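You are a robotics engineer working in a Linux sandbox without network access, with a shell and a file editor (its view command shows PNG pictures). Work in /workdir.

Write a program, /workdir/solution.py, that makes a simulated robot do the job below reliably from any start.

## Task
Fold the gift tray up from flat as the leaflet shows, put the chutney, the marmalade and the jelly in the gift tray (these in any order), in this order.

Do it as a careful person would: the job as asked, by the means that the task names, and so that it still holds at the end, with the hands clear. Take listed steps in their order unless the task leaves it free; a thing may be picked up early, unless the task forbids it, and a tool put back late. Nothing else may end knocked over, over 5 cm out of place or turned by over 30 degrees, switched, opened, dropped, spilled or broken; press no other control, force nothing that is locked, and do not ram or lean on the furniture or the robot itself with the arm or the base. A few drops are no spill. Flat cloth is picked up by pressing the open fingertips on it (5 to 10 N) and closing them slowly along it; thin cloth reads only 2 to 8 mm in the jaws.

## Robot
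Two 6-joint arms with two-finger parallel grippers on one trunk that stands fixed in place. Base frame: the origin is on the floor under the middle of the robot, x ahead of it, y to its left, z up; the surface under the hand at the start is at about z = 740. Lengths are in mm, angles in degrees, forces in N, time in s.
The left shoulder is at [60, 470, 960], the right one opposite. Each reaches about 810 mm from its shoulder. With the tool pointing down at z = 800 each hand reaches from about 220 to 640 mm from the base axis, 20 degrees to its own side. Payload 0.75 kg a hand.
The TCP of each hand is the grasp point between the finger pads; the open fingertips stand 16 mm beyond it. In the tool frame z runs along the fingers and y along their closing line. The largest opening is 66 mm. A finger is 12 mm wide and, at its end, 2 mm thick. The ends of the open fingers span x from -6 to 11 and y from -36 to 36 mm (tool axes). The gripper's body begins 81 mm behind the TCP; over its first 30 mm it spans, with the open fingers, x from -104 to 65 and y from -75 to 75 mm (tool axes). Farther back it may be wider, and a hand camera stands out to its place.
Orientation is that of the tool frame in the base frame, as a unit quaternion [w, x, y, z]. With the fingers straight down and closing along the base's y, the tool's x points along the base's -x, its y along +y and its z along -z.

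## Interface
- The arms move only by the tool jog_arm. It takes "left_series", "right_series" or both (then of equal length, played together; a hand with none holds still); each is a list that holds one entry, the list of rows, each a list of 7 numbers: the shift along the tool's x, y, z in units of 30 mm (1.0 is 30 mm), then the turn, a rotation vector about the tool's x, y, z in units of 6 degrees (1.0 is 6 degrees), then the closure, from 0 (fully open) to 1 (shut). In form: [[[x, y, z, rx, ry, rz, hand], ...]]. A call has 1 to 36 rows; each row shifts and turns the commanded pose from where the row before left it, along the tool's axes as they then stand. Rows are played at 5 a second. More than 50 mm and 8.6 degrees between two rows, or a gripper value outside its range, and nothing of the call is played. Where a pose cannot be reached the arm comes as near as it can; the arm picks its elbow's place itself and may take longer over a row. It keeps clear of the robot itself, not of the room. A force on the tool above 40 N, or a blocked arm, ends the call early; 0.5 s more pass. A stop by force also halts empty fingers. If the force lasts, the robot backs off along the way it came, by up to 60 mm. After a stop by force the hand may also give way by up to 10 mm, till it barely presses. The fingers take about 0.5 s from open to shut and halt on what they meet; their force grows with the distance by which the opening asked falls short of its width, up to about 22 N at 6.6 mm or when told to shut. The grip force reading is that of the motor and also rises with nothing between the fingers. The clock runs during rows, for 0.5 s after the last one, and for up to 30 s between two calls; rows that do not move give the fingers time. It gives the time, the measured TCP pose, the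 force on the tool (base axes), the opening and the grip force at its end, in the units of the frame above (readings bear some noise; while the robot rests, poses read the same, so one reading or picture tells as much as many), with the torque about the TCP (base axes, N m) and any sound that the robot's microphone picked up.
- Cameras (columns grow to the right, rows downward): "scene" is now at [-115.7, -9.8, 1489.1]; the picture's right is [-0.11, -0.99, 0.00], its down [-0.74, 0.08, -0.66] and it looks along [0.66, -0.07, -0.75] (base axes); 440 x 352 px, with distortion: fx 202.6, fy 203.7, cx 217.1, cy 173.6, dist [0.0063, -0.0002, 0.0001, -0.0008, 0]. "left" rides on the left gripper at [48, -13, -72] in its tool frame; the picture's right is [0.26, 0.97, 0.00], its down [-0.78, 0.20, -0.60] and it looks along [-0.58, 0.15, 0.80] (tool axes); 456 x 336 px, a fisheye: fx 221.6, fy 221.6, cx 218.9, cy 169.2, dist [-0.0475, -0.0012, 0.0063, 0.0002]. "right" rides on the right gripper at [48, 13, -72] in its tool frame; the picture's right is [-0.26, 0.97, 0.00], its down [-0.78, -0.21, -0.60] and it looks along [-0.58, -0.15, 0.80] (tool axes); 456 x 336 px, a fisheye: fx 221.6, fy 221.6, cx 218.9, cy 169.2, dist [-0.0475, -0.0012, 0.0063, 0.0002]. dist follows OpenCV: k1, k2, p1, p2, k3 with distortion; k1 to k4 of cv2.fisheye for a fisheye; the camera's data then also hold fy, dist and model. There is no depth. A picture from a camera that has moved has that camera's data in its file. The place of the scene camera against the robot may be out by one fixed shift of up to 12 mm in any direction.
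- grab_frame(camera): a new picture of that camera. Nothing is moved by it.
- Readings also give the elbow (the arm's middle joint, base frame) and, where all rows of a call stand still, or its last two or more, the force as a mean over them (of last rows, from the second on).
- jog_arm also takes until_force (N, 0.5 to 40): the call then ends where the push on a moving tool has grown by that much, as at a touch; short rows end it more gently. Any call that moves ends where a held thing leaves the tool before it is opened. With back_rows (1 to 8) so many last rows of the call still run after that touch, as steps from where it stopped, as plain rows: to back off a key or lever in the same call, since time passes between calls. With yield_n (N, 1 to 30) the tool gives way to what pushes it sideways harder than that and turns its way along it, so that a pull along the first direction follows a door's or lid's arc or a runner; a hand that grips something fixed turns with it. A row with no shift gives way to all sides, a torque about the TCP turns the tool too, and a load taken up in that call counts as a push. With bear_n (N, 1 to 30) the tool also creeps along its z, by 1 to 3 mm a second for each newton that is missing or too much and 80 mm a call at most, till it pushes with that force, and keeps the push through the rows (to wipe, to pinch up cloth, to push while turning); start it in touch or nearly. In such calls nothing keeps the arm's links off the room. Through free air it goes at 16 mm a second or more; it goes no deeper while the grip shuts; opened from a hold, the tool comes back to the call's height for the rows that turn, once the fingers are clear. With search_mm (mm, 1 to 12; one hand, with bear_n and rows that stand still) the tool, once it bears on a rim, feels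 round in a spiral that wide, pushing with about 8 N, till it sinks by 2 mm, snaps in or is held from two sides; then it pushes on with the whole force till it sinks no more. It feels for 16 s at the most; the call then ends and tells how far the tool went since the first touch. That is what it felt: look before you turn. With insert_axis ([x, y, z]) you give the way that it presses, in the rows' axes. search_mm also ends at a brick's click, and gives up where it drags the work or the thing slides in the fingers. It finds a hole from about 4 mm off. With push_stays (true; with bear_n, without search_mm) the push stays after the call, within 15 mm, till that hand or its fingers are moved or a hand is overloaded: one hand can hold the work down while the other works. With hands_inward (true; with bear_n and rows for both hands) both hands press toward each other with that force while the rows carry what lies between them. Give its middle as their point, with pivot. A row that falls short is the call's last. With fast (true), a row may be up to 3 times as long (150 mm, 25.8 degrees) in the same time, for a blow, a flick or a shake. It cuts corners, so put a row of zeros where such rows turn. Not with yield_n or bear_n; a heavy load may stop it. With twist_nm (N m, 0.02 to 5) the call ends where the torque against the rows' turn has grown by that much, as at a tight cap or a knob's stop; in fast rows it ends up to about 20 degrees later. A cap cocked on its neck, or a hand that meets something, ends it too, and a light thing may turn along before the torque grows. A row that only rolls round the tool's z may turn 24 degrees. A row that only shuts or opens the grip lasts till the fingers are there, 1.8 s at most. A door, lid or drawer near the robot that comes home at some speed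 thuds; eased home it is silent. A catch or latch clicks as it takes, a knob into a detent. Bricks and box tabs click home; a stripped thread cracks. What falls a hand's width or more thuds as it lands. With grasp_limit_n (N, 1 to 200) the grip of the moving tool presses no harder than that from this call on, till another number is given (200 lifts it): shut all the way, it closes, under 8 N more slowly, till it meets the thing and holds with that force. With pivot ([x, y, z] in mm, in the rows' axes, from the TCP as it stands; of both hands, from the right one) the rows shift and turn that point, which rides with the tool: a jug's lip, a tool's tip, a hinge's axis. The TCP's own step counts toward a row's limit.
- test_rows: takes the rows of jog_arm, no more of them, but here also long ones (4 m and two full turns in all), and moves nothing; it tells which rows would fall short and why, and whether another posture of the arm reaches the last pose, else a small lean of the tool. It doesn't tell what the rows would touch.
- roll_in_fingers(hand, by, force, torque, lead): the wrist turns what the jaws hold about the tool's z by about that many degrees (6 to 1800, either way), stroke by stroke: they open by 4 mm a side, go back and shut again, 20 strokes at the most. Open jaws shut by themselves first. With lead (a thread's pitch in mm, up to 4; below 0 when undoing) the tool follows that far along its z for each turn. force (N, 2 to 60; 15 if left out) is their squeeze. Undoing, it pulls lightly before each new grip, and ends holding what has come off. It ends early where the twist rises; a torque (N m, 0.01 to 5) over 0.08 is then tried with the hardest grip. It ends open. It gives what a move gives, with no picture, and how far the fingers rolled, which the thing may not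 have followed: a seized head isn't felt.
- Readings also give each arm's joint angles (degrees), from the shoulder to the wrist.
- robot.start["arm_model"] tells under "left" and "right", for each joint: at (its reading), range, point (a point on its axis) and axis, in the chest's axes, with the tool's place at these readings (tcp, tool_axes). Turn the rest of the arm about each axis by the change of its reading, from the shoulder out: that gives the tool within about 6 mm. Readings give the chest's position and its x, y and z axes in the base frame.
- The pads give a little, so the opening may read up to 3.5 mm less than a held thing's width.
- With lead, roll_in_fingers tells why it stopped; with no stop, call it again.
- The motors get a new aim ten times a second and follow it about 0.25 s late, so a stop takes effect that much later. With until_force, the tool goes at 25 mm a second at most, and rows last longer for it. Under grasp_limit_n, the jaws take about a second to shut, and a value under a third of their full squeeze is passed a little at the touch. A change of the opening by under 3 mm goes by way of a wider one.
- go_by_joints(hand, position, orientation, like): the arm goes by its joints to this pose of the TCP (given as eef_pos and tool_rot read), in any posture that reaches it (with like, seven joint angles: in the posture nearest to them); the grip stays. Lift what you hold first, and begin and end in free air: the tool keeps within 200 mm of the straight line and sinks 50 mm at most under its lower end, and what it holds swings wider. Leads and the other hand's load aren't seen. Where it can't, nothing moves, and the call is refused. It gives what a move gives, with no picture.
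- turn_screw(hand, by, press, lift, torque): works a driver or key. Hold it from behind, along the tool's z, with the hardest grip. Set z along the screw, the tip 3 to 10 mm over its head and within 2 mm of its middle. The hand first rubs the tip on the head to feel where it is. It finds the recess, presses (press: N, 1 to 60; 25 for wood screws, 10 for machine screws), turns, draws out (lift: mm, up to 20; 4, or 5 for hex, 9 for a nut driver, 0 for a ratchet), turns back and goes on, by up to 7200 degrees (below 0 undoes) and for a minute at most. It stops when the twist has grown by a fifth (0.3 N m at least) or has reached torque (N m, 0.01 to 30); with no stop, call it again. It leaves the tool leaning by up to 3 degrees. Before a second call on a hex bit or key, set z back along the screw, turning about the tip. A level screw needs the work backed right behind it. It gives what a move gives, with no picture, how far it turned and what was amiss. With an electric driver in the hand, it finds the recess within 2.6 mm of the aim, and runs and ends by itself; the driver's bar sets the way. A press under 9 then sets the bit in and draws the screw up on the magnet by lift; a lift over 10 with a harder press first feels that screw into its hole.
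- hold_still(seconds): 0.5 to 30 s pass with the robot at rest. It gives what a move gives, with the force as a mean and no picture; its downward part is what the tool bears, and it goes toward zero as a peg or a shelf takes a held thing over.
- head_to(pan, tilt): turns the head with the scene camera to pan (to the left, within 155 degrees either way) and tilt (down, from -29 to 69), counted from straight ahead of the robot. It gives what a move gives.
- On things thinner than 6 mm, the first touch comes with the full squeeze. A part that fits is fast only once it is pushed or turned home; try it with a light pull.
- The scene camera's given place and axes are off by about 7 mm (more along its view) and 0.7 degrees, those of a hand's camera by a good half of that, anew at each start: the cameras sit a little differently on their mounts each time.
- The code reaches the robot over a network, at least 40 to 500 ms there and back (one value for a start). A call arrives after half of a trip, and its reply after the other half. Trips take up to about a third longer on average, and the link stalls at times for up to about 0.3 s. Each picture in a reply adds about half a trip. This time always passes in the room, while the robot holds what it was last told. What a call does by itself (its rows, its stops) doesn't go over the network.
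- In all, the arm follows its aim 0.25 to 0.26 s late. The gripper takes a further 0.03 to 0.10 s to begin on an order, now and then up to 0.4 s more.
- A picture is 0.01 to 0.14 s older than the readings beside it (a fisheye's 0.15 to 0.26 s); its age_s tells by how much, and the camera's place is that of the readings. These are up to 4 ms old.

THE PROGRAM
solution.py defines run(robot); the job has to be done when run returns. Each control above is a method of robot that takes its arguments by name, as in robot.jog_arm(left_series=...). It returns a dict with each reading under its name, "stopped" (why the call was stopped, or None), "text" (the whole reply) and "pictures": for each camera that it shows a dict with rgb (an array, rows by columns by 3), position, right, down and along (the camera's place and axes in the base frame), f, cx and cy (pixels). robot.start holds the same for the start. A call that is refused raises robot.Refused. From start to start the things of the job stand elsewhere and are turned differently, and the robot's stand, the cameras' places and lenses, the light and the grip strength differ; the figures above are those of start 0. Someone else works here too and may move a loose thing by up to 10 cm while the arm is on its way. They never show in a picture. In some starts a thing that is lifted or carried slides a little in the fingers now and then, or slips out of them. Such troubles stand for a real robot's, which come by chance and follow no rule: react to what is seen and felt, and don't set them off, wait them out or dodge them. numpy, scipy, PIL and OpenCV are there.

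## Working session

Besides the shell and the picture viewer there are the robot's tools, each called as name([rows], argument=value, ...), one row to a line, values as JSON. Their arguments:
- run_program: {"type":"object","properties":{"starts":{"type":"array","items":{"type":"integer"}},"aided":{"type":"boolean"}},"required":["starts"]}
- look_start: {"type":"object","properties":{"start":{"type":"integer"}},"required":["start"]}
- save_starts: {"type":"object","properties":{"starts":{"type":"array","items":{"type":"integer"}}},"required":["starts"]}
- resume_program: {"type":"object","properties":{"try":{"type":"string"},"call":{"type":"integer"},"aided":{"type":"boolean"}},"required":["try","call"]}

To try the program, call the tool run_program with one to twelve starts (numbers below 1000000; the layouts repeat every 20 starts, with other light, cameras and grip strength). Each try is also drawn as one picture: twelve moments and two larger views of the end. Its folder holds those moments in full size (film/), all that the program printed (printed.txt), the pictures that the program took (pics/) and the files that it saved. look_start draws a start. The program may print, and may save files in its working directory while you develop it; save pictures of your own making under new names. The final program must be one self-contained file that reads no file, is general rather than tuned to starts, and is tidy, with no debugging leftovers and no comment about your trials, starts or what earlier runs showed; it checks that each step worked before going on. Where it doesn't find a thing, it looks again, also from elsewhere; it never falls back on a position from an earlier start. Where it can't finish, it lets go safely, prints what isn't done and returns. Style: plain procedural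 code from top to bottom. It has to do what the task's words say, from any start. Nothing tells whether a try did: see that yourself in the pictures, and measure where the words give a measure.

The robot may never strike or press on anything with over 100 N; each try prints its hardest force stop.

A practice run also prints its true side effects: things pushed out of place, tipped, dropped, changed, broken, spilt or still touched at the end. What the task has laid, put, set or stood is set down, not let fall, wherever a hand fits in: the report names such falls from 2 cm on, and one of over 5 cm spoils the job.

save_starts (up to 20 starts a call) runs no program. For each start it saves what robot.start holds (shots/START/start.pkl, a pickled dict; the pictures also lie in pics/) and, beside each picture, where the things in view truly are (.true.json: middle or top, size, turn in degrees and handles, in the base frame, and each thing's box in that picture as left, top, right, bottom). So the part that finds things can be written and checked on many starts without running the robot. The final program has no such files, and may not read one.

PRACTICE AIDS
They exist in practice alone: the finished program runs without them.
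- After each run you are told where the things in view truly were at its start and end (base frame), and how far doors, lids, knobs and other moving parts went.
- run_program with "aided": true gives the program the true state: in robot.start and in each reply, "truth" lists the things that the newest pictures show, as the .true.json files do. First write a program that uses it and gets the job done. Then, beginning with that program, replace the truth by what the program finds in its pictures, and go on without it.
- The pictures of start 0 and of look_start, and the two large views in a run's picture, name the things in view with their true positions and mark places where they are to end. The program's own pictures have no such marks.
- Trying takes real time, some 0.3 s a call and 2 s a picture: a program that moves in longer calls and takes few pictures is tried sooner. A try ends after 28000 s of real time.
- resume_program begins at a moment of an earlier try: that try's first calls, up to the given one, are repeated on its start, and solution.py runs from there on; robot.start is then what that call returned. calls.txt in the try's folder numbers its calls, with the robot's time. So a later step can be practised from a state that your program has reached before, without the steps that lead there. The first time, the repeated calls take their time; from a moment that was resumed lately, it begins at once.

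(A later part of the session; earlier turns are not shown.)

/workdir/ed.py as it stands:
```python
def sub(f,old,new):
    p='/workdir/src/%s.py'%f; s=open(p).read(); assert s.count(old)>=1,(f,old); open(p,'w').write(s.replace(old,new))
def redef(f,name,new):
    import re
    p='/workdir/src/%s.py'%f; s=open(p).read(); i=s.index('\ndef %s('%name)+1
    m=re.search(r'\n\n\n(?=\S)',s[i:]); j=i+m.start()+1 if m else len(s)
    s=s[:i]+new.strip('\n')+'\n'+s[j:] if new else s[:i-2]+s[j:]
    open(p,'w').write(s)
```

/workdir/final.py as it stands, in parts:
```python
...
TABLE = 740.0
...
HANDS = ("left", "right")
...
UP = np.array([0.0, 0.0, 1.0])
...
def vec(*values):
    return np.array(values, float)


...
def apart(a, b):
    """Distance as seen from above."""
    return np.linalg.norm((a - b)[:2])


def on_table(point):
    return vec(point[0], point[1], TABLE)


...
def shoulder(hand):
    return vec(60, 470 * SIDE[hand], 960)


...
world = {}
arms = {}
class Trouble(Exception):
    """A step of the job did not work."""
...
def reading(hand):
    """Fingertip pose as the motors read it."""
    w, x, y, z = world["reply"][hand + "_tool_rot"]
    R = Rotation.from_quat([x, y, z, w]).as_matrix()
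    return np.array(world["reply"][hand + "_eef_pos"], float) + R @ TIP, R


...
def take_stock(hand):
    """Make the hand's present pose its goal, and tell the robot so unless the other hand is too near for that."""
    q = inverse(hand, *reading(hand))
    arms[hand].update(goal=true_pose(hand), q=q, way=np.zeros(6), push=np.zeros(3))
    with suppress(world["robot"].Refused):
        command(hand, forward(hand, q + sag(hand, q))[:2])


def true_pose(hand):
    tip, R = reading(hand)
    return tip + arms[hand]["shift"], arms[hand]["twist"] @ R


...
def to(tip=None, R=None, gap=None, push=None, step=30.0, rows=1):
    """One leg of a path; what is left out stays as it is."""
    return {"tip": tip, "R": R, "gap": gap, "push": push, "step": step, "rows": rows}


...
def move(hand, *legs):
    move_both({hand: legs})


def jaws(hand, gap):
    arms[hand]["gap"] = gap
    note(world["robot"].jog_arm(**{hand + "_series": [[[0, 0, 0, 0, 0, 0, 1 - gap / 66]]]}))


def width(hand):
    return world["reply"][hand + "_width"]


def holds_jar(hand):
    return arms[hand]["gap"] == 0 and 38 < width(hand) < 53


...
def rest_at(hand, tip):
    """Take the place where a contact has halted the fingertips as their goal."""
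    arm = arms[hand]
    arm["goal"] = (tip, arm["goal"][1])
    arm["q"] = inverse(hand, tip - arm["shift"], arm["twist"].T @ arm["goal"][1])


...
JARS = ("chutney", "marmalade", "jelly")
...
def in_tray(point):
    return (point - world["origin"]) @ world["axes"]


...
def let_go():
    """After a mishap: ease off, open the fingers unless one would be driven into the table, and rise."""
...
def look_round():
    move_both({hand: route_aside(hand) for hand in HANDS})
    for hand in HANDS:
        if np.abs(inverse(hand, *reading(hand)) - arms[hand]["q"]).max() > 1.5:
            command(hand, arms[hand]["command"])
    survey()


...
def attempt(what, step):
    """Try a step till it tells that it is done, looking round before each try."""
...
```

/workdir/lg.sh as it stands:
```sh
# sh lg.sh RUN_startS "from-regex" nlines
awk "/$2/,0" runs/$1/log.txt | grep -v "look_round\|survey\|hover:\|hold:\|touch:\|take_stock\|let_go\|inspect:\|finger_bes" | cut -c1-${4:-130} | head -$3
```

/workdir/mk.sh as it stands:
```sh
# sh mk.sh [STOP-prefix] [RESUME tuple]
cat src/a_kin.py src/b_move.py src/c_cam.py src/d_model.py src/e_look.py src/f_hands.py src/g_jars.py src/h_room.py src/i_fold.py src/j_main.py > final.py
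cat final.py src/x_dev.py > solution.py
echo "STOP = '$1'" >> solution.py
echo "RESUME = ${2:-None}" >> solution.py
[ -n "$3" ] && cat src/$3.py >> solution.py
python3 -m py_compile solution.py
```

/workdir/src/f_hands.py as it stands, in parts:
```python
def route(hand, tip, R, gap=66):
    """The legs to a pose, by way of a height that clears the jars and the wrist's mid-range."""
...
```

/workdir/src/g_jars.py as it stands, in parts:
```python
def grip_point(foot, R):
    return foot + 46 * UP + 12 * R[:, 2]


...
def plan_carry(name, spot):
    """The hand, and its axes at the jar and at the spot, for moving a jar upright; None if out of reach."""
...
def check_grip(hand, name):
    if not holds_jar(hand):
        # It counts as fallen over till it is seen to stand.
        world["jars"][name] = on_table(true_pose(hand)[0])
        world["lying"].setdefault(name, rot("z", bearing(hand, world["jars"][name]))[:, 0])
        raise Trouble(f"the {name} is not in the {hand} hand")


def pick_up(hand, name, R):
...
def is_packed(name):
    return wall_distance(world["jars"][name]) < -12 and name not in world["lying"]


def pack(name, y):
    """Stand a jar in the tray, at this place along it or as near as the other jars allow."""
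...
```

run_program(starts=[183,188], aided=true)

```text
start 183: the program ran to its end; ended at 340 s after 148 calls; force stops 0; side effects: none; picture: runs/051_start183/film.png
truly, at the start (base frame, mm): gift tray middle [407.0, -40.0, 741.0], turned 117.0 degrees; chutney middle [294.0, 260.0, 771.0], turned 179.0 degrees; gift tray inside top [403.0, -41.0, 743.0], turned 117.0 degrees; marmalade middle [399.0, -308.0, 771.0], turned -144.0 degrees; jelly middle [621.0, -388.0, 771.0], turned 175.0 degrees; gift tray right outer wall middle [342.0, 88.0, 741.0], turned to 0.0 degrees (shut 90.0, open 0.0); gift tray right wall top middle [330.0, 112.0, 741.0], turned to -0.0 degrees (shut 90.0, open 0.0); gift tray right inner wall middle [319.0, 134.0, 741.0], turned to -0.0 degrees (shut 90.0, open 0.0); gift tray right back ear middle [271.0, 52.0, 741.0], turned to -0.0 degrees (shut 90.0, open 0.0); gift tray right front ear middle [414.0, 124.0, 741.0], turned to 0.0 degrees (shut 90.0, open 0.0); gift tray back wall middle [334.0, -76.0, 741.0], turned to -0.0 degrees (shut 90.0, open 0.0); gift tray front wall middle [480.0, -3.0, 741.0], turned to -0.0 degrees (shut 90.0, open 0.0); gift tray left back ear middle [400.0, -203.0, 741.0], turned to 0.0 degrees (shut 90.0, open 0.0); gift tray left wall top middle [483.0, -191.0, 741.0], turned to -0.0 degrees (shut 90.0, open 0.0); gift tray left inner wall middle [495.0, -213.0, 741.0], turned to -0.0 degrees (shut 90.0, open 0.0); gift tray left outer wall middle [472.0, -168.0, 741.0], turned to 0.0 degrees (shut 90.0, open 0.0)
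truly, at the end (base frame, mm): gift tray middle [407.0, -40.0, 741.0], turned 117.0 degrees; chutney middle [314.0, 295.0, 771.0], turned -40.0 degrees; gift tray inside top [403.0, -41.0, 743.0], turned 117.0 degrees; marmalade middle [378.0, -312.0, 771.0], turned 43.0 degrees; jelly middle [285.0, -351.0, 771.0], turned 139.0 degrees; gift tray left back ear middle [400.0, -203.0, 741.0], turned to 0.0 degrees (shut 90.0, open 0.0); gift tray left inner wall middle [495.0, -213.0, 741.0], turned to -0.0 degrees (shut 90.0, open 0.0); gift tray left wall top middle [483.0, -191.0, 741.0], turned to -0.0 degrees (shut 90.0, open 0.0); gift tray left outer wall middle [472.0, -168.0, 741.0], turned to 0.0 degrees (shut 90.0, open 0.0); gift tray back wall middle [334.0, -76.0, 741.0], turned to -0.0 degrees (shut 90.0, open 0.0); gift tray left front ear middle [543.0, -131.0, 741.0], turned to -0.0 degrees (shut 90.0, open 0.0); gift tray right inner wall middle [319.0, 134.0, 741.0], turned to -0.0 degrees (shut 90.0, open 0.0); gift tray right wall top middle [330.0, 112.0, 741.0], turned to -0.0 degrees (shut 90.0, open 0.0); gift tray right front ear middle [414.0, 124.0, 741.0], turned to 0.0 degrees (shut 90.0, open 0.0); gift tray front wall middle [480.0, -3.0, 741.0], turned to -0.0 degrees (shut 90.0, open 0.0); gift tray right outer wall middle [342.0, 88.0, 741.0], turned to 0.0 degrees (shut 90.0, open 0.0)
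truly, parts that move: gift tray right outer wall turns from 90 (shut) to 0 (open) degrees: 0 at the start, 0 to 0 on the way, 0 at the end; gift tray right wall top turns from 90 (shut) to 0 (open) degrees: -0 at the start, -0 to -0 on the way, -0 at the end; gift tray right inner wall turns from 90 (shut) to 0 (open) degrees: -0 at the start, -0 to -0 on the way, -0 at the end; gift tray right back ear turns from 90 (shut) to 0 (open) degrees: -0 at the start, -0 to -0 on the way, -0 at the end; gift tray right front ear turns from 90 (shut) to 0 (open) degrees: 0 at the start, 0 to 0 on the way, 0 at the end; gift tray back wall turns from 90 (shut) to 0 (open) degrees: -0 at the start, -0 to -0 on the way, -0 at the end; gift tray front wall turns from 90 (shut) to 0 (open) degrees: -0 at the start, -0 to -0 on the way, -0 at the end; gift tray left back ear turns from 90 (shut) to 0 (open) degrees: 0 at the start, 0 to 0 on the way, 0 at the end
stand chutney: not done yet
stand marmalade: not done yet
stand jelly: not done yet
The tray is folded and holds the three jars.

start 188: the program ran to its end; ended at 317 s after 169 calls; force stops 0; side effects: none; picture: runs/051_start188/film.png
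truly, at the start (base frame, mm): gift tray middle [487.0, -44.0, 741.0], turned 97.0 degrees; chutney middle [372.0, 349.0, 771.0], turned 8.0 degrees; gift tray inside top [483.0, -44.0, 743.0], turned 97.0 degrees; marmalade middle [537.0, -311.0, 771.0], turned 26.0 degrees; jelly middle [322.0, -186.0, 771.0], turned -89.0 degrees; gift tray left back ear middle [425.0, -195.0, 741.0], turned to 0.0 degrees (shut 90.0, open 0.0); gift tray left inner wall middle [511.0, -237.0, 741.0], turned to -0.0 degrees (shut 90.0, open 0.0); gift tray left wall top middle [508.0, -212.0, 741.0], turned to -0.0 degrees (shut 90.0, open 0.0); gift tray left outer wall middle [505.0, -186.0, 741.0], turned to 0.0 degrees (shut 90.0, open 0.0); gift tray right back ear middle [390.0, 88.0, 741.0], turned to -0.0 degrees (shut 90.0, open 0.0); gift tray right outer wall middle [469.0, 99.0, 741.0], turned to 0.0 degrees (shut 90.0, open 0.0); gift tray right wall top middle [466.0, 124.0, 741.0], turned to -0.0 degrees (shut 90.0, open 0.0); gift tray right inner wall middle [463.0, 150.0, 741.0], turned to -0.0 degrees (shut 90.0, open 0.0); gift tray back wall middle [406.0, -54.0, 741.0], turned to -0.0 degrees (shut 90.0, open 0.0); gift tray left front ear middle [584.0, -176.0, 741.0], turned to -0.0 degrees (shut 90.0, open 0.0); gift tray right front ear middle [549.0, 108.0, 741.0], turned to 0.0 degrees (shut 90.0, open 0.0)
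truly, at the end (base frame, mm): gift tray middle [487.0, -44.0, 741.0], turned 97.0 degrees; chutney middle [378.0, 322.0, 771.0], turned -79.0 degrees; gift tray inside top [483.0, -44.0, 743.0], turned 97.0 degrees; marmalade middle [305.0, -340.0, 771.0], turned -27.0 degrees; jelly middle [391.0, -328.0, 771.0], turned -158.0 degrees; gift tray left back ear middle [425.0, -195.0, 741.0], turned to 0.0 degrees (shut 90.0, open 0.0); gift tray left inner wall middle [511.0, -237.0, 741.0], turned to -0.0 degrees (shut 90.0, open 0.0); gift tray left wall top middle [508.0, -212.0, 741.0], turned to -0.0 degrees (shut 90.0, open 0.0); gift tray left outer wall middle [505.0, -186.0, 741.0], turned to 0.0 degrees (shut 90.0, open 0.0); gift tray left front ear middle [584.0, -176.0, 741.0], turned to -0.0 degrees (shut 90.0, open 0.0); gift tray back wall middle [406.0, -54.0, 741.0], turned to -0.0 degrees (shut 90.0, open 0.0); gift tray front wall middle [568.0, -34.0, 741.0], turned to -0.0 degrees (shut 90.0, open 0.0); gift tray right inner wall middle [463.0, 150.0, 741.0], turned to -0.0 degrees (shut 90.0, open 0.0); gift tray right wall top middle [466.0, 124.0, 741.0], turned to -0.0 degrees (shut 90.0, open 0.0); gift tray right back ear middle [390.0, 88.0, 741.0], turned to -0.0 degrees (shut 90.0, open 0.0); gift tray right outer wall middle [469.0, 99.0, 741.0], turned to 0.0 degrees (shut 90.0, open 0.0)
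truly, parts that move: gift tray left back ear turns from 90 (shut) to 0 (open) degrees: 0 at the start, 0 to 0 on the way, 0 at the end; gift tray left inner wall turns from 90 (shut) to 0 (open) degrees: -0 at the start, -0 to -0 on the way, -0 at the end; gift tray left wall top turns from 90 (shut) to 0 (open) degrees: -0 at the start, -0 to -0 on the way, -0 at the end; gift tray left outer wall turns from 90 (shut) to 0 (open) degrees: 0 at the start, 0 to 0 on the way, 0 at the end; gift tray right back ear turns from 90 (shut) to 0 (open) degrees: -0 at the start, -0 to -0 on the way, -0 at the end; gift tray right outer wall turns from 90 (shut) to 0 (open) degrees: 0 at the start, 0 to 0 on the way, 0 at the end; gift tray right wall top turns from 90 (shut) to 0 (open) degrees: -0 at the start, -0 to -0 on the way, -0 at the end; gift tray right inner wall turns from 90 (shut) to 0 (open) degrees: -0 at the start, -0 to -0 on the way, -0 at the end
stand chutney: not done yet
stand marmalade: not done yet
stand jelly: not done yet
The tray is folded and holds the three jars.
```

```bash
cd /workdir; sh lg.sh 051_start183 "== stand chutney" 75 170
```

```text
== stand chutney call 42 t=93
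#45 step:4 l[-2 311 90] e[0 1 1] w66 | 
  jar 10 l chutney moved 38.3 err [ 2. -5.] dz5.0 LYING [-0.7 -0.7  0. ]
PRINT stand chutney: not done yet
#55 stand_up:5 l[0 311 81] e[1 2 1] w66 r[-257 -304 217] e[1 0 -3] w66 | 
  jar 12 l chutney moved 37.2 err [ 2. -7.] dz5.0 LYING [-0.7 -0.7  0. ]
#57 stand_up:5 l[37 309 106] e[1 2 26] w66 r[-257 -304 218] e[1 -1 -2] w66 | 
#58 stand_up:5 l[39 308 81] e[3 1 1] w66 r[-256 -305 218] e[2 -1 -2] w66 | 
  jar 13 l chutney moved 4.3 err [ 3. -3.] dz5.0 LYING [-0.8 -0.6  0. ]
#60 stand_up:5 l[42 311 81] e[3 2 1] w66 r[-256 -305 218] e[2 -1 -2] w66 | 
  jar 14 l chutney moved 1.4 err [ 2. -3.] dz5.0 LYING [-0.8 -0.6  0. ]
#62 stand_up:18 l[38 312 14] e[0 2 2] w66 | 
#63 stand_up:19 l[37 312 13] e[-1 2 2] w43 | 
#64 stand_up:25 l[71 333 107] e[-1 2 95] w42 | chu[308 291 856 94] 
#65 stand_up:25 l[73 335 14] e[2 4 2] w42 | chu[311 294 763 93] 
#66 stand_up:26 l[63 328 20] e[0 2 3] w66 | 
#67 stand_up:27 l[64 328 20] e[1 2 4] w45 | chu[319 291 763 91] 
#68 stand_up:29 l[78 335 50] e[1 1 1] w45 | chu[312 300 801 6] 
#69 set_down:4 l[77 334 45] e[0 1 2] w45 | chu[312 300 797 7] 
#70 set_down:12 l[77 335 41] e[0 1 2] w45 | chu[312 300 793 6] 
#71 set_down:12 l[77 334 37] e[0 1 2] w45 | chu[312 300 789 6] 
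#72 set_down:12 l[77 334 34] e[0 1 2] w45 | chu[312 299 786 6] 
#73 set_down:12 l[76 334 30] e[-1 0 1] w45 | chu[312 299 782 6] 
#74 set_down:12 l[76 334 27] e[-1 0 2] w45 | chu[312 299 779 6] 
#75 set_down:12 l[76 334 23] e[-1 0 1] w45 | chu[312 299 775 6] 
#76 set_down:12 l[77 333 21] e[-1 -1 3] w45 | 
#77 set_down:12 l[77 332 21] e[0 -1 6] w45 | 
#78 set_down:18 l[76 332 71] e[-1 -2 2] w66 | chu[314 295 771 0] 
#79 step:4 l[72 333 91] e[0 2 2] w66 | 
  jar 15 l chutney moved 9.8 err [ 2. -2.] dz3.6 
== stand marmalade call 80 t=184
#83 step:4 r[-123 -195 85] e[-2 1 -4] w66 | 
  jar 17 r marmalade moved 38.1 err [-4.  3.] dz4.2 LYING [-0.  1.  0.]
PRINT stand marmalade: not done yet
#93 stand_up:5 l[128 467 219] e[0 2 -1] w66 r[-125 -194 76] e[-4 2 -4] w66 | 
  jar 19 r marmalade moved 37.9 err [-4.  3.] dz4.2 LYING [-0.  1.  0.]
#95 stand_up:5 l[128 467 219] e[0 2 -1] w66 r[-102 -224 75] e[-1 5 -5] w66 | 
  jar 20 r marmalade moved 4.9 err [-1.  6.] dz4.2 LYING [-0.  1.  0.]
#97 stand_up:5 l[127 467 219] e[-1 2 -1] w66 r[-98 -225 77] e[-1 2 -3] w66 | 
  jar 21 r marmalade moved 1.4 err [-2.  6.] dz4.2 LYING [-0.  1.  0.]
#99 stand_up:18 r[-101 -225 8] e[-4 1 -3] w66 | 
#100 stand_up:19 r[-101 -225 8] e[-4 2 -3] w39 | mar[407 -296 763 92] 
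#101 stand_up:25 r[-151 -243 105] e[0 3 92] w39 | mar[366 -326 858 85] 
#102 stand_up:25 r[-155 -244 12] e[-5 1 -1] w39 | mar[362 -326 765 86] 
#103 stand_up:26 r[-151 -239 12] e[-1 0 -1] w66 | mar[364 -325 763 91] 
#104 stand_up:27 r[-150 -240 12] e[0 0 -1] w40 | mar[362 -328 763 91] 
#105 stand_up:29 r[-153 -254 50] e[-2 1 -2] w40 | mar[378 -315 801 4] 
#106 set_down:4 r[-152 -254 43] e[-1 1 -3] w40 | mar[379 -315 794 4] 
#107 set_down:12 r[-152 -254 40] e[-1 2 -3] w40 | mar[379 -314 790 4] 
#108 set_down:12 r[-152 -254 36] e[-1 1 -3] w40 | mar[379 -315 787 4] 
#109 set_down:12 r[-152 -254 32] e[-1 1 -3] w40 | mar[379 -315 783 4] 
#110 set_down:12 r[-152 -254 29] e[-1 1 -3] w40 | mar[379 -315 780 4] 
#111 set_down:12 r[-152 -254 26] e[-1 1 -3] w40 | mar[378 -315 776 4] 
#112 set_down:12 r[-152 -254 22] e[-1 1 -3] w40 | mar[378 -315 773 4] 
#113 set_down:12 r[-152 -254 21] e[-1 1 0] w40 | 
#114 set_down:18 r[-154 -254 71] e[-3 1 -1] w66 | mar[378 -312 771 0] 
#115 step:4 r[-155 -245 85] e[-4 1 -4] w66 | 
  jar 22 r marmalade moved 22.9 err [0. 3.] dz1.6 
== stand jelly call 116 t=266
#119 step:4 r[23 -344 85] e[-1 1 -4] w66 | 
  jar 24 r jelly moved 49.7 err [-1.  2.] dz1.6 LYING [-0.6  0.8  0. ]
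PRINT stand jelly: not done yet
#129 stand_up:5 l[130 465 224] e[2 0 4] w66 r[28 -348 77] e[1 2 -3] w66 | 
  jar 26 r jelly moved 41.1 err [-3.  4.] dz1.6 LYING [-0.6  0.8  0. ]
#131 stand_up:5 l[130 465 224] e[2 0 4] w66 r[55 -376 78] e[-3 1 -2] w66 | 
  jar 27 r jelly moved 2.6 err [0. 4.] dz1.6 LYING [-0.6  0.8  0. ]
#133 stand_up:5 l[130 465 225] e[2 0 5] w66 r[59 -377 77] e[-2 1 -3] w66 | 
  jar 28 r jelly moved 0.4 err [-0.  5.] dz1.6 LYING [-0.6  0.8  0. ]
#135 stand_up:18 r[60 -377 10] e[-1 1 -2] w66 | 
#136 stand_up:19 r[61 -376 8] e[-1 2 -3] w40 | jel[620 -355 763 91] 
#137 stand_up:25 r[-233 -231 10] e[-4 2 -3] w40 | jel[295 -359 765 91] 
#138 stand_up:26 r[-230 -242 16] e[-2 0 -1] w66 | jel[303 -353 763 91] 
#139 stand_up:27 r[-230 -242 16] e[-2 0 -1] w43 | jel[309 -348 763 91] 
#140 stand_up:29 r[-228 -225 46] e[0 1 -2] w43 | jel[283 -349 789 5] 
#141 set_down:4 r[-228 -227 41] e[1 0 -1] w43 | jel[284 -349 785 5] 
```

View /workdir/runs/051_start183/film.png

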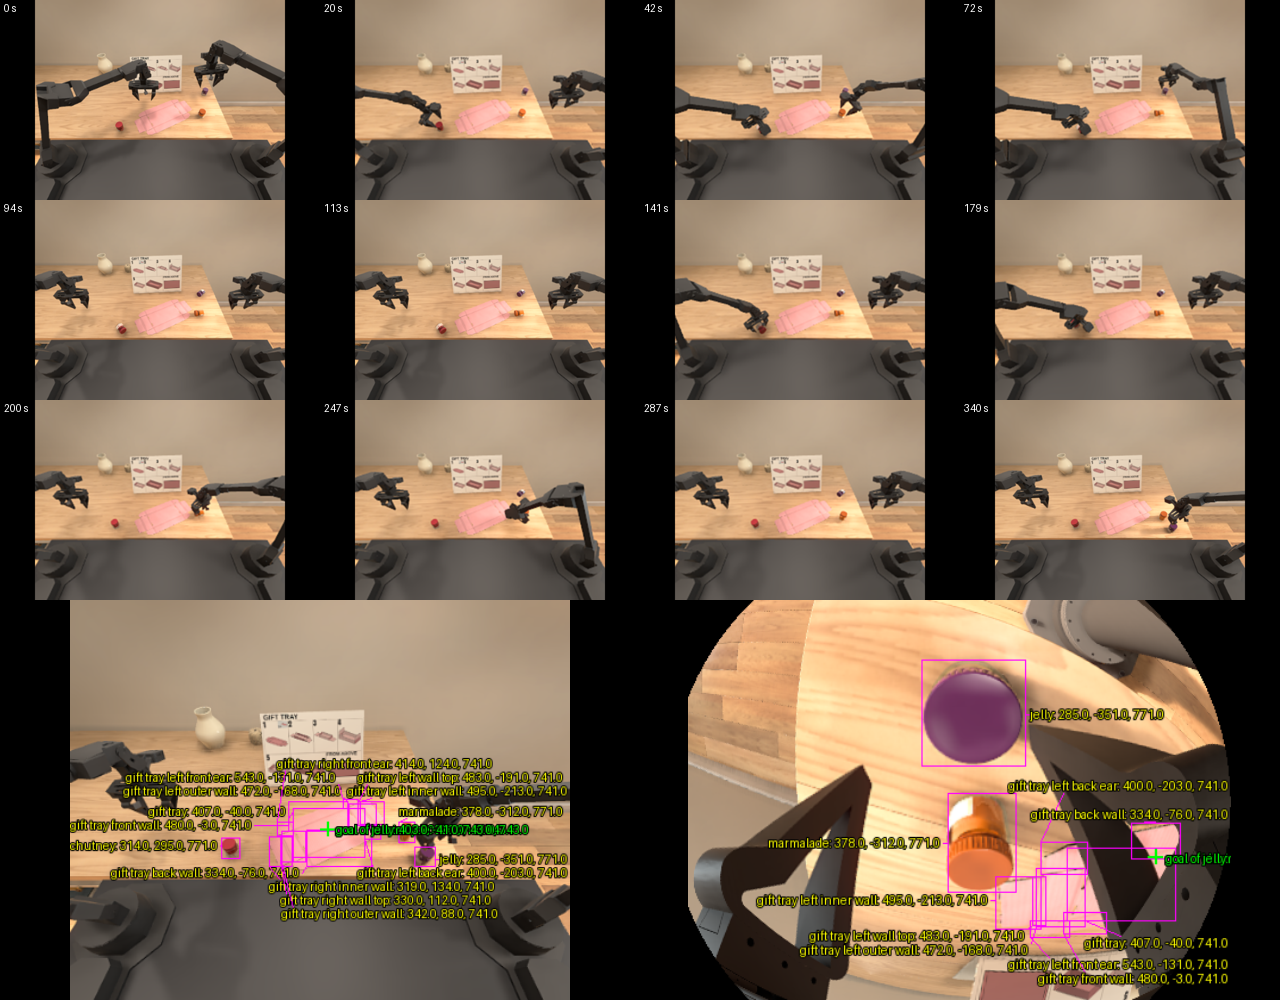

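```bash
cd /workdir; grep "==" runs/048_start190/log.txt | head -12; ls runs/044_start177/stage*; grep -n "==\|PRINT" runs/044_start177/log.txt | tail; sh mk.sh "raise the near" '("048_start190",145)'
```

```text
== loosen the far wall call 2 t=2
== loosen the near wall call 124 t=269
== raise the far wall call 145 t=328
== raise the near wall call 193 t=448
== fold the left ears in call 213 t=499
== fold the right ears in call 232 t=567
== loosen the left end call 251 t=635
== roll the left end in call 260 t=665
== seat the left end call 298 t=749
== loosen the right end call 307 t=771
== roll the right end in call 316 t=800
== seat the right end call 339 t=863
runs/044_start177/stage115.pkl
runs/044_start177/stage135.pkl
runs/044_start177/stage177.pkl
runs/044_start177/stage2.pkl
runs/044_start177/stage212.pkl
runs/044_start177/stage231.pkl
runs/044_start177/stage240.pkl
runs/044_start177/stage261.pkl
runs/044_start177/stage272.pkl
runs/044_start177/stage281.pkl
runs/044_start177/stage304.pkl
runs/044_start177/stage315.pkl
runs/044_start177/stage94.pkl
311:== roll the right end in call 281 t=695
337:== seat the right end call 304 t=759
349:== put the jelly in call 315 t=783
360:PRINT put the jelly in: the jelly is not in the right hand
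375:PRINT put the jelly in: the jelly is not in the right hand
395:PRINT put the jelly in: the jelly is not in the right hand
416:PRINT put the jelly in: the jelly is not in the right hand
436:PRINT put the jelly in: the jelly is not in the right hand
456:PRINT put the jelly in: the jelly is not in the right hand
463:PRINT Stopped: could not put the jelly in. Not done: putting the chutney in, putting the marmalade in, putting the jelly in.
```

resume_program(try="048_start190", call=145, aided=true)

```text
start 190: the program ran to its end; ended at 450 s after 50 calls; force stops 0; side effects: none; picture: runs/052_start190/film.png
truly, at the start (base frame, mm): gift tray middle [427.0, -18.0, 741.0], turned -121.0 degrees; chutney middle [395.0, 347.0, 771.0], turned 119.0 degrees; gift tray inside top [431.0, -20.0, 743.0], turned -121.0 degrees; marmalade middle [583.0, -239.0, 771.0], turned 40.0 degrees; jelly middle [357.0, -342.0, 771.0], turned 119.0 degrees; gift tray right back ear middle [421.0, -181.0, 741.0], turned to -0.0 degrees (shut 90.0, open 0.0); gift tray right inner wall middle [326.0, -184.0, 741.0], turned to -0.0 degrees (shut 90.0, open 0.0); gift tray right wall top middle [339.0, -162.0, 741.0], turned to -0.0 degrees (shut 90.0, open 0.0); gift tray right outer wall middle [353.0, -140.0, 741.0], turned to 0.0 degrees (shut 90.0, open 0.0); gift tray front wall middle [358.0, 25.0, 741.0], turned to -0.0 degrees (shut 90.0, open 0.0); gift tray back wall middle [497.0, -60.0, 741.0], turned to -0.0 degrees (shut 90.0, open 0.0); gift tray right front ear middle [284.0, -98.0, 741.0], turned to 0.0 degrees (shut 90.0, open 0.0); gift tray left front ear middle [434.0, 146.0, 741.0], turned to -0.0 degrees (shut 90.0, open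 0.0); gift tray left outer wall middle [502.0, 105.0, 741.0], turned to 0.0 degrees (shut 90.0, open 0.0); gift tray left wall top middle [516.0, 127.0, 741.0], turned to -0.0 degrees (shut 90.0, open 0.0); gift tray left inner wall middle [529.0, 149.0, 741.0], turned to -0.0 degrees (shut 90.0, open 0.0)
truly, at the end (base frame, mm): gift tray middle [405.0, 5.0, 741.0], turned -96.0 degrees; chutney middle [395.0, 347.0, 771.0], turned 119.0 degrees; gift tray inside top [409.0, 5.0, 743.0], turned -96.0 degrees; marmalade middle [522.0, -287.0, 771.0], turned 30.0 degrees; jelly middle [357.0, -342.0, 771.0], turned 119.0 degrees; gift tray left inner wall middle [424.0, 199.0, 742.0], turned to -0.0 degrees (shut 90.0, open 0.0); gift tray left wall top middle [422.0, 174.0, 742.0], turned to -0.0 degrees (shut 90.0, open 0.0); gift tray left outer wall middle [419.0, 148.0, 742.0], turned to 0.3 degrees (shut 90.0, open 0.0); gift tray left back ear middle [482.0, 141.0, 762.0], turned to -0.1 degrees (shut 90.0, open 0.0); gift tray left front ear middle [340.0, 155.0, 747.0], turned to 0.3 degrees (shut 90.0, open 0.0); gift tray back wall middle [468.0, -1.0, 764.0], turned to 80.1 degrees (shut 90.0, open 0.0); gift tray front wall middle [325.0, 13.0, 747.0], turned to 14.2 degrees (shut 90.0, open 0.0); leaflet middle [740.0, 58.0, 873.0], turned -89.0 degrees; gift tray right inner wall middle [386.0, -189.0, 742.0], turned to -0.0 degrees (shut 90.0, open 0.0); gift tray right back ear middle [454.0, -143.0, 762.0], turned to -0.1 degrees (shut 90.0, open 0.0); gift tray right outer wall middle [391.0, -138.0, 742.0], turned to 0.4 degrees (shut 90.0, open 0.0)
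truly, parts that move: gift tray right back ear turns from 90 (shut) to 0 (open) degrees: -0 at the start, -9.6 to 0.3 on the way, -0.1 at the end; gift tray right inner wall turns from 90 (shut) to 0 (open) degrees: -0 at the start, -0 to -0 on the way, -0 at the end; gift tray right wall top turns from 90 (shut) to 0 (open) degrees: -0 at the start, -0 to -0 on the way, -0 at the end; gift tray right outer wall turns from 90 (shut) to 0 (open) degrees: 0 at the start, 0 to 3.1 on the way, 0.4 at the end; gift tray front wall turns from 90 (shut) to 0 (open) degrees: -0 at the start, -0 to 44 on the way, 14.2 at the end; gift tray back wall turns from 90 (shut) to 0 (open) degrees: -0 at the start, -0 to 139.6 on the way, 80.1 at the end; gift tray right front ear turns from 90 (shut) to 0 (open) degrees: 0 at the start, 0 to 0.1 on the way, 0.1 at the end; gift tray left front ear turns from 90 (shut) to 0 (open) degrees: -0 at the start, -0 to 0.3 on the way, 0.3 at the end
raise the far wall: not done yet
```

```bash
cd /workdir; cut -c1-170 runs/052_start190/log.txt | grep -v "look_round\|touch\|hover\|hold" | head -60
```

```text
== raise the far wall call 145 t=328
  survey 36 err[-3 -2  0] edge 220 [  0 -11] [-42  19] [-7  7] 
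  look 37 r 102 0.99 err[-2  2  0] dz1.2 tw [0.7 0.9] 
  look 38 l 130 0.98 err[1 0 2] dz0.7 tw [0.7 2.3] 
#155 finger_beside_edge:3 l[84 80 20] e[5 -2 0] w66 | 
  look 39 l 109 0.96 err[1 0 2] dz1.4 tw [0.6 2.3] 
#159 raise_wall:16 l[68 81 6] e[2 -1 -1] w66 | 
#160 raise_wall:17 l[9 81 27] e[15 -1 11] w66 r[-6 5 3] e[-1 1 0] w0 | F=127 Lo=0 
#161 raise_wall:17 l[9 81 27] e[15 -1 11] w66 r[-6 5 3] e[-1 0 0] w0 | 
#162 raise_wall:20 l[8 81 27] e[15 -1 10] w66 | 
#163 raise_wall:21 l[48 82 43] e[4 0 -2] w66 | F=74 
#164 inspect:2 l[9 177 101] e[9 -13 16] w66 r[-66 -444 221] e[1 0 1] w66 | 
#165 inspect:2 l[4 188 82] e[4 -2 -3] w66 r[-66 -444 221] e[1 0 1] w66 | 
  look 40 l 120 0.75 err[-4 -2 -1] dz0.9 tw [1.2 2.2] N=13(14) F=71(74) fr=-36(-0) fl=-36(-0)
PRINT raise the far wall: not done yet
#167 take_stock:5 l[6 193 86] e[1 1 0] w66 | 
#168 let_go:5 l[7 193 86] e[1 1 0] w66 | 
#169 take_stock:5 r[-52 -443 220] e[-1 0 0] w66 | 
#170 let_go:5 r[-52 -443 221] e[0 0 0] w66 | 
#171 let_go:7 l[7 192 106] e[1 0 1] w66 | 
#172 let_go:7 r[-51 -443 221] e[0 0 0] w66 | 
  survey 41 err[-4 -2 -1] edge 220 [  2 -11] [-41  19] [-6  7] 
#175 inspect:2 l[1 190 85] e[1 0 0] w66 r[-49 -442 220] e[2 0 0] w66 | 
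  look 42 l 100 0.69 err[-5 -1 -1] dz1.1 tw [1.5 2.2] N=6(14) F=71(74) fr=-35(-0) fl=-36(-0)
  look 43 r 82 0.88 err[-3  3 -1] dz2.2 tw [0.7 0.8] fr=-34(-0) fl=-36(-0)
  look 44 l 86 0.85 err[ 3 -2  1] dz-0.2 tw [1.  1.9] fr=-34(-0) fl=-36(-0)
#185 finger_beside_edge:3 l[82 80 23] e[3 -2 3] w66 | 
  look 45 l 132 0.86 err[1 0 1] dz1.1 tw [0.8 2. ] fr=-34(-0) fl=-36(-0)
#189 raise_wall:16 l[39 82 35] e[1 0 -2] w66 | 
#190 raise_wall:17 l[5 79 30] e[11 -3 13] w66 r[-6 7 3] e[-2 1 0] w0 | F=132 @[404 5 -6] 
#191 raise_wall:20 l[1 79 27] e[8 -2 10] w66 | F=140 fr=-10 fl=-10 
#192 raise_wall:21 l[44 82 47] e[1 0 1] w66 | F=80 fr=-0 fl=-0 
#193 inspect:2 l[5 178 104] e[5 -12 19] w66 r[-70 -442 223] e[-1 0 3] w66 | 
#194 inspect:2 l[1 190 84] e[1 0 -1] w66 r[-70 -442 222] e[-1 0 2] w66 | 
  look 46 l 122 0.76 err[-4 -2  0] dz1.3 tw [1.3 2.2] N=10(14) F=77(80) fr=-35(-0) fl=-36(-0)
== stop call 195
END t=449 N=14 F=80 nr=0 nl=0 fr=-0 fl=-0 Ro=0 Rr=-0 Ri=-0 Lo=0 Lr=-0 Li=-0
```

```bash
cd /workdir; sed -n 349,366p runs/044_start177/log.txt | cut -c1-170; cat > src/y4.py <<'EOF'
def fold_tray():
    for hand in HANDS: arms[hand]["command"] = reading(hand)
    let_go()
EOF
sh mk.sh "" '("044_start177",315)' y4
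```

```text
== put the jelly in call 315 t=783
#316 look_round:1 l[-103 429 220] e[0 1 0] w66 r[-73 -432 223] e[0 0 3] w66 | 
  survey 74 err[-1 -2  1] edge 219 [-8 -2] [-6  0] [-6 -1] 
#318 pick_up:1 r[143 -444 88] e[-2 0 -2] w66 | 
  jar 75 r jelly moved 6.6 err [ 1. -1.] dz5.4
#320 pick_up:7 r[152 -443 78] e[2 2 1] w66 | 
#321 settle:10 r[150 -446 76] e[-1 -1 -1] w66 | 
  jar 76 r jelly moved 0.8 err [-0. -1.] dz4.2
#323 pick_up:12 r[148 -443 33] e[-2 0 -2] w66 | 
#324 pick_up:13 r[149 -443 32] e[-2 1 -2] w42 | 
#325 carry:13 r[109 -317 69] e[107 -320 -48] w0 | jel[502 -337 763 91] !! ['stopped in row 12 (right hand): the held thing left the tool; the commanded pose is now the me
PRINT put the jelly in: the jelly is not in the right hand
#326 take_stock:5 l[-103 429 220] e[0 0 0] w66 | 
#327 let_go:5 l[-103 429 220] e[0 0 0] w66 | 
#328 take_stock:5 r[109 -318 69] e[0 0 0] w0 | 
#329 let_go:5 r[109 -318 69] e[0 0 0] w66 | 
#330 let_go:7 l[-102 429 221] e[1 0 1] w66 | 
#331 let_go:7 r[110 -318 107] e[1 0 2] w66 | 
```

resume_program(try="044_start177", call=325, aided=true)

```text
start 177: the program ran to its end; ended at 975 s after 100 calls; force stops 1, the hardest at 40 N; side effects: none; picture: runs/053_start177/film.png
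truly, at the start (base frame, mm): gift tray middle [400.0, -179.0, 741.0], turned -81.0 degrees; chutney middle [277.0, 164.0, 771.0], turned 142.0 degrees; gift tray inside top [404.0, -179.0, 743.0], turned -81.0 degrees; marmalade middle [341.0, -452.0, 771.0], turned 168.0 degrees; jelly middle [499.0, -424.0, 771.0], turned 30.0 degrees; gift tray right front ear middle [344.0, -333.0, 741.0], turned to 0.0 degrees (shut 90.0, open 0.0); gift tray left front ear middle [298.0, -51.0, 741.0], turned to -0.0 degrees (shut 90.0, open 0.0); gift tray left wall top middle [373.0, -12.0, 741.0], turned to -0.0 degrees (shut 90.0, open 0.0); gift tray left inner wall middle [368.0, 13.0, 741.0], turned to -0.0 degrees (shut 90.0, open 0.0); gift tray left outer wall middle [377.0, -38.0, 741.0], turned to 0.0 degrees (shut 90.0, open 0.0); gift tray right wall top middle [428.0, -346.0, 741.0], turned to -0.0 degrees (shut 90.0, open 0.0); gift tray right outer wall middle [423.0, -321.0, 741.0], turned to 0.0 degrees (shut 90.0, open 0.0); gift tray right inner wall middle [432.0, -371.0, 741.0], turned to -0.0 degrees (shut 90.0, open 0.0); gift tray front wall middle [320.0, -193.0, 741.0], turned to -0.0 degrees (shut 90.0, open 0.0); gift tray left back ear middle [456.0, -25.0, 741.0], turned to 0.0 degrees (shut 90.0, open 0.0); gift tray right back ear middle [503.0, -307.0, 741.0], turned to -0.0 degrees (shut 90.0, open 0.0)
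truly, at the end (base frame, mm): gift tray middle [389.0, 1.0, 741.0], turned -93.0 degrees; chutney middle [394.0, 68.0, 774.0], turned 147.0 degrees; gift tray inside top [393.0, 1.0, 743.0], turned -93.0 degrees; marmalade middle [390.0, -64.0, 774.0], turned -145.0 degrees; jelly middle [391.0, 0.0, 774.0], turned 82.0 degrees; gift tray right wall top middle [383.0, -116.0, 786.0], turned to 91.6 degrees (shut 90.0, open 0.0); gift tray left wall top middle [395.0, 119.0, 786.0], turned to 91.5 degrees (shut 90.0, open 0.0); gift tray left front ear middle [360.0, 121.0, 764.0], turned to 89.5 degrees (shut 90.0, open 0.0); gift tray right outer wall middle [383.0, -119.0, 764.0], turned to 89.3 degrees (shut 90.0, open 0.0); gift tray left outer wall middle [395.0, 122.0, 764.0], turned to 89.3 degrees (shut 90.0, open 0.0); gift tray right inner wall middle [384.0, -112.0, 764.0], turned to 87.5 degrees (shut 90.0, open 0.0); gift tray left inner wall middle [394.0, 115.0, 764.0], turned to 87.6 degrees (shut 90.0, open 0.0); gift tray right back ear middle [417.0, -118.0, 763.0], turned to 89.5 degrees (shut 90.0, open 0.0); gift tray left back ear middle [428.0, 117.0, 763.0], turned to 89.5 degrees (shut 90.0, open 0.0)
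truly, parts that move: gift tray right front ear turns from 90 (shut) to 0 (open) degrees: 0 at the start, -72.3 to 166 on the way, 89.5 at the end; gift tray left front ear turns from 90 (shut) to 0 (open) degrees: -0 at the start, -72.3 to 170.1 on the way, 89.5 at the end; gift tray left wall top turns from 90 (shut) to 0 (open) degrees: -0 at the start, -0.1 to 98.1 on the way, 91.5 at the end; gift tray left inner wall turns from 90 (shut) to 0 (open) degrees: -0 at the start, -0 to 109.7 on the way, 87.6 at the end; gift tray left outer wall turns from 90 (shut) to 0 (open) degrees: 0 at the start, 0 to 90.5 on the way, 89.3 at the end; gift tray right wall top turns from 90 (shut) to 0 (open) degrees: -0 at the start, -0.1 to 99.1 on the way, 91.6 at the end; gift tray right outer wall turns from 90 (shut) to 0 (open) degrees: 0 at the start, 0 to 90.3 on the way, 89.3 at the end; gift tray right inner wall turns from 90 (shut) to 0 (open) degrees: -0 at the start, -0 to 103.3 on the way, 87.5 at the end
put the jelly in: the jelly lies on its side
The tray is folded and holds the three jars.
```

```bash
cd /workdir; python3 - <<'EOF'
from ed import *
redef('g_jars','set_down','''
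def set_down(hand, name, spot):
    """Stand the held jar on a spot and let it go; tells whether the spot was free."""
    tip, R = arms[hand]["goal"]
    down, start = grip_point(spot, R), 22 + arms[hand]["slip"]
    move(hand, to(vec(down[0], down[1], tip[2]), step=12), to(down + start * UP, step=8), to())
    if true_pose(hand)[0][2] > down[2] + start + 14:
        move(hand, to(tip, step=12))
        return False
    lower_jar(hand, down[2])
    check_grip(hand, name)
    move(hand, to(), to(gap=66, rows=3), to(rows=2), to(down + 48 * UP, step=12), to(rows=2))
    world["jars"][name] = on_table(spot)
    return True
''')
redef('f_hands','let_go','''
def lower_jar(hand, expected):
    """Lower a held jar in small steps till it is felt to stand, which is expected with the fingertips at this height."""
    x, y, start = tip = arms[hand]["goal"][0]
    step, halts = np.clip(apart(tip, shoulder(hand)) ** 2 / 35000, 3.5, 8), 0
    for z in np.arange(start - step, expected - 17, -step):
        before = true_pose(hand)[0][2]
        if not holds_jar(hand) or halts > (before > expected + 12):
            break
        move(hand, to(vec(x, y, z), step=4))
        halts += before - true_pose(hand)[0][2] < 0.55 * step
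    rest_at(hand, vec(x, y, true_pose(hand)[0][2]))


def let_go():
    """After a mishap: ease off, set a held jar down, open the fingers unless one would be driven into the table, and rise."""
    for hand in HANDS:
        take_stock(hand)
        if holds_jar(hand):
            lower_jar(hand, TABLE + 20)
        if abs(arms[hand]["goal"][1][2, 1]) < 0.3 or width(hand) > 30:
            jaws(hand, 66)
    for hand in sorted(HANDS, key=width, reverse=True):
        move(hand, *route(hand, *arms[hand]["goal"])[:2])
''')
redef('j_main','pack_jars','''
def pack_jars():
    for _ in range(3):
        right, middle, left = sorted(JARS, key=lambda name: in_tray(world["jars"][name])[1])
        for name, y in ((middle, 0), (right, -66), (left, 66)):
            if not is_packed(name):
                with suppress(Trouble):
                    attempt(f"put the {name} in", lambda tries: pack(name, y))
        look_round()
        if all(is_packed(name) for name in JARS):
            return
    raise Trouble("not all jars stand in the tray")
''')
EOF
grep -n "^def \|^[A-Z_]* = " src/f_hands.py | head -20
cat > src/y4.py <<'EOF'
def fold_tray():
    look_round()
    for name in JARS[:2]:
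        hand, R, _ = plan_carry(name, world["jars"][name])
        pick_up(hand, name, R)
        move(hand, to(arms[hand]["goal"][0] + 90 * UP))
        let_go()
def pack_jars(): pass
EOF
sh mk.sh "" None y4
```

```text
3:def route(hand, tip, R, gap=66):
12:def route_aside(hand):
16:def hover(hand, tip, R):
25:def touch(hand, tip, force):
37:def hold(hand, x, y, force, lean_x=0, lean_y=30):
45:def over_end(hand):
50:def inspect(hand, creases=()):
57:def lower_jar(hand, expected):
70:def let_go():
```

run_program(starts=[188], aided=true)

```text
start 188: the program ran to its end; ended at 88 s after 73 calls; force stops 0; side effects: none; picture: runs/054_start188/film.png
truly, at the start (base frame, mm): gift tray middle [487.0, -44.0, 741.0], turned 97.0 degrees; chutney middle [372.0, 349.0, 771.0], turned 8.0 degrees; gift tray inside top [483.0, -44.0, 743.0], turned 97.0 degrees; marmalade middle [537.0, -311.0, 771.0], turned 26.0 degrees; jelly middle [322.0, -186.0, 771.0], turned -89.0 degrees; gift tray left back ear middle [425.0, -195.0, 741.0], turned to 0.0 degrees (shut 90.0, open 0.0); gift tray left inner wall middle [511.0, -237.0, 741.0], turned to -0.0 degrees (shut 90.0, open 0.0); gift tray left wall top middle [508.0, -212.0, 741.0], turned to -0.0 degrees (shut 90.0, open 0.0); gift tray left outer wall middle [505.0, -186.0, 741.0], turned to 0.0 degrees (shut 90.0, open 0.0); gift tray right back ear middle [390.0, 88.0, 741.0], turned to -0.0 degrees (shut 90.0, open 0.0); gift tray right outer wall middle [469.0, 99.0, 741.0], turned to 0.0 degrees (shut 90.0, open 0.0); gift tray right wall top middle [466.0, 124.0, 741.0], turned to -0.0 degrees (shut 90.0, open 0.0); gift tray right inner wall middle [463.0, 150.0, 741.0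], turned to -0.0 degrees (shut 90.0, open 0.0); gift tray back wall middle [406.0, -54.0, 741.0], turned to -0.0 degrees (shut 90.0, open 0.0); gift tray left front ear middle [584.0, -176.0, 741.0], turned to -0.0 degrees (shut 90.0, open 0.0); gift tray right front ear middle [549.0, 108.0, 741.0], turned to 0.0 degrees (shut 90.0, open 0.0)
truly, at the end (base frame, mm): gift tray middle [487.0, -44.0, 741.0], turned 97.0 degrees; chutney middle [371.0, 349.0, 771.0], turned 8.0 degrees; gift tray inside top [483.0, -44.0, 743.0], turned 97.0 degrees; marmalade middle [540.0, -312.0, 771.0], turned 26.0 degrees; jelly middle [322.0, -186.0, 771.0], turned -89.0 degrees; gift tray left inner wall middle [511.0, -237.0, 741.0], turned to -0.0 degrees (shut 90.0, open 0.0); gift tray left wall top middle [508.0, -212.0, 741.0], turned to -0.0 degrees (shut 90.0, open 0.0); gift tray left outer wall middle [505.0, -186.0, 741.0], turned to 0.0 degrees (shut 90.0, open 0.0); gift tray left front ear middle [584.0, -176.0, 741.0], turned to -0.0 degrees (shut 90.0, open 0.0); gift tray left back ear middle [425.0, -195.0, 741.0], turned to 0.0 degrees (shut 90.0, open 0.0); gift tray right inner wall middle [463.0, 150.0, 741.0], turned to -0.0 degrees (shut 90.0, open 0.0); gift tray right wall top middle [466.0, 124.0, 741.0], turned to -0.0 degrees (shut 90.0, open 0.0); gift tray right back ear middle [390.0, 88.0, 741.0], turned to -0.0 degrees (shut 90.0, open 0.0); gift tray right outer wall middle [469.0, 99.0, 741.0], turned to 0.0 degrees (shut 90.0, open 0.0); gift tray front wall middle [568.0, -34.0, 741.0], turned to -0.0 degrees (shut 90.0, open 0.0); gift tray back wall middle [406.0, -54.0, 741.0], turned to -0.0 degrees (shut 90.0, open 0.0)
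truly, parts that move: gift tray left back ear turns from 90 (shut) to 0 (open) degrees: 0 at the start, 0 to 0 on the way, 0 at the end; gift tray left inner wall turns from 90 (shut) to 0 (open) degrees: -0 at the start, -0 to -0 on the way, -0 at the end; gift tray left wall top turns from 90 (shut) to 0 (open) degrees: -0 at the start, -0 to -0 on the way, -0 at the end; gift tray left outer wall turns from 90 (shut) to 0 (open) degrees: 0 at the start, 0 to 0 on the way, 0 at the end; gift tray right back ear turns from 90 (shut) to 0 (open) degrees: -0 at the start, -0 to -0 on the way, -0 at the end; gift tray right outer wall turns from 90 (shut) to 0 (open) degrees: 0 at the start, 0 to 0 on the way, 0 at the end; gift tray right wall top turns from 90 (shut) to 0 (open) degrees: -0 at the start, -0 to -0 on the way, -0 at the end; gift tray right inner wall turns from 90 (shut) to 0 (open) degrees: -0 at the start, -0 to -0 on the way, -0 at the end
The tray is folded and holds the three jars.
```

```bash
cd /workdir; cut -c1-150 runs/054_start188/log.txt | grep -B4 -A2 "let_go" | head -40; head -c 600 src/c_cam.py; head -5 src/f_hands.py src/g_jars.py src/h_room.py src/i_fold.py src/j_main.py
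```

```text
#38 lower_jar:8 l[-59 406 35] e[-3 2 -1] w42 | chu[371 349 774 0] 
#39 lower_jar:8 l[-59 406 32] e[-3 2 0] w42 | chu[371 349 771 0] 
#40 lower_jar:8 l[-59 406 32] e[-3 2 3] w42 | 
#41 lower_jar:8 l[-58 406 32] e[-2 2 6] w42 | 
#42 let_go:7 l[-59 407 24] e[-3 3 -8] w66 | 
#43 take_stock:5 r[-235 -357 220] e[0 0 0] w66 | 
#44 let_go:7 r[-234 -357 220] e[0 0 0] w66 | 
#45 let_go:9 l[-56 406 106] e[0 2 1] w66 | 
#46 let_go:9 r[-234 -357 221] e[0 0 0] w66 | 
#47 pick_up:1 r[13 -270 89] e[0 0 0] w66 | 
  jar 4 r marmalade moved 4.4 err [-3. -4.] dz4.0 
--
#51 pick_up:14 r[19 -274 34] e[0 -1 -1] w66 | 
#52 pick_up:15 r[18 -275 33] e[-1 -1 -1] w42 | 
#53 fold_tray:5 r[20 -275 124] e[1 -1 -1] w42 | mar[539 -312 862 0] 
#54 take_stock:5 l[-54 404 109] e[1 -1 0] w66 | 
#55 let_go:7 l[-55 404 109] e[0 -1 0] w66 | 
#56 take_stock:5 r[21 -274 125] e[1 1 0] w42 | 
#57 lower_jar:8 r[19 -275 113] e[-1 0 -4] w42 | mar[538 -313 851 0] 
--
#67 lower_jar:8 r[19 -275 41] e[-1 -1 -3] w42 | mar[537 -313 779 0] 
#68 lower_jar:8 r[18 -275 35] e[-2 -1 -2] w42 | mar[537 -313 773 0] 
#69 lower_jar:8 r[19 -275 33] e[-1 0 3] w42 | 
#70 lower_jar:8 r[21 -274 33] e[1 0 10] w42 | mar[540 -312 771 0] 
#71 let_go:7 r[18 -275 21] e[-2 -1 -12] w66 | 
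#72 let_go:9 l[-54 404 110] e[1 -1 1] w66 | 
#73 let_go:9 r[21 -274 107] e[1 0 2] w66 | 
PRINT The tray is folded and holds the three jars.
END t=87 N=-0 F=-0 nr=0 nl=-0 fr=-0 fl=0 Ro=0 Rr=-0 Ri=-0 Lo=0 Lr=-0 Li=-0


def camera_of(picture):
    axes = np.array([picture["right"], picture["down"], picture["along"]], float).T
    return np.array(picture["position"], float), Rotation.from_matrix(axes).as_matrix()


def to_pixels(picture, points):
    """Pixels of points given in the camera's axes."""
    k = picture["dist"]
    x, y, z = np.moveaxis(points, -1, 0)
    if picture["model"] == "fisheye":
        r = np.maximum(np.hypot(x, y), 1e-9)
        t = np.minimum(np.arctan2(r, z), 1.9)
        scale = t * (1 + k[0] * t ** 2 + k[1] * t ** 4 + k[2] * t ** 6 + k[3] * t ** 8) / r
        u, v = x * scale, y==> src/f_hands.py <==


def route(hand, tip, R, gap=66):
    """The legs to a pose, by way of a height that clears the jars and the wrist's mid-range."""
    here, here_R = arms[hand]["goal"]

==> src/g_jars.py <==


def grip_point(foot, R):
    return foot + 46 * UP + 12 * R[:, 2]


==> src/h_room.py <==


def work_place():
    """Where both hands reach all of the card, and all of it lies on the table."""
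    x = np.clip(world["edge"] + 122, 390, 425)

==> src/i_fold.py <==


def pad_at(x, y, z, side, R):
    """Where the open left hand has to be for the finger on that side of the tray to be at this point."""
    return at(x, y, z) + 33 * side * R[:, 1]

==> src/j_main.py <==


def attempt(what, step):
    """Try a step till it tells that it is done, looking round before each try."""
    for tries in range(6):
```

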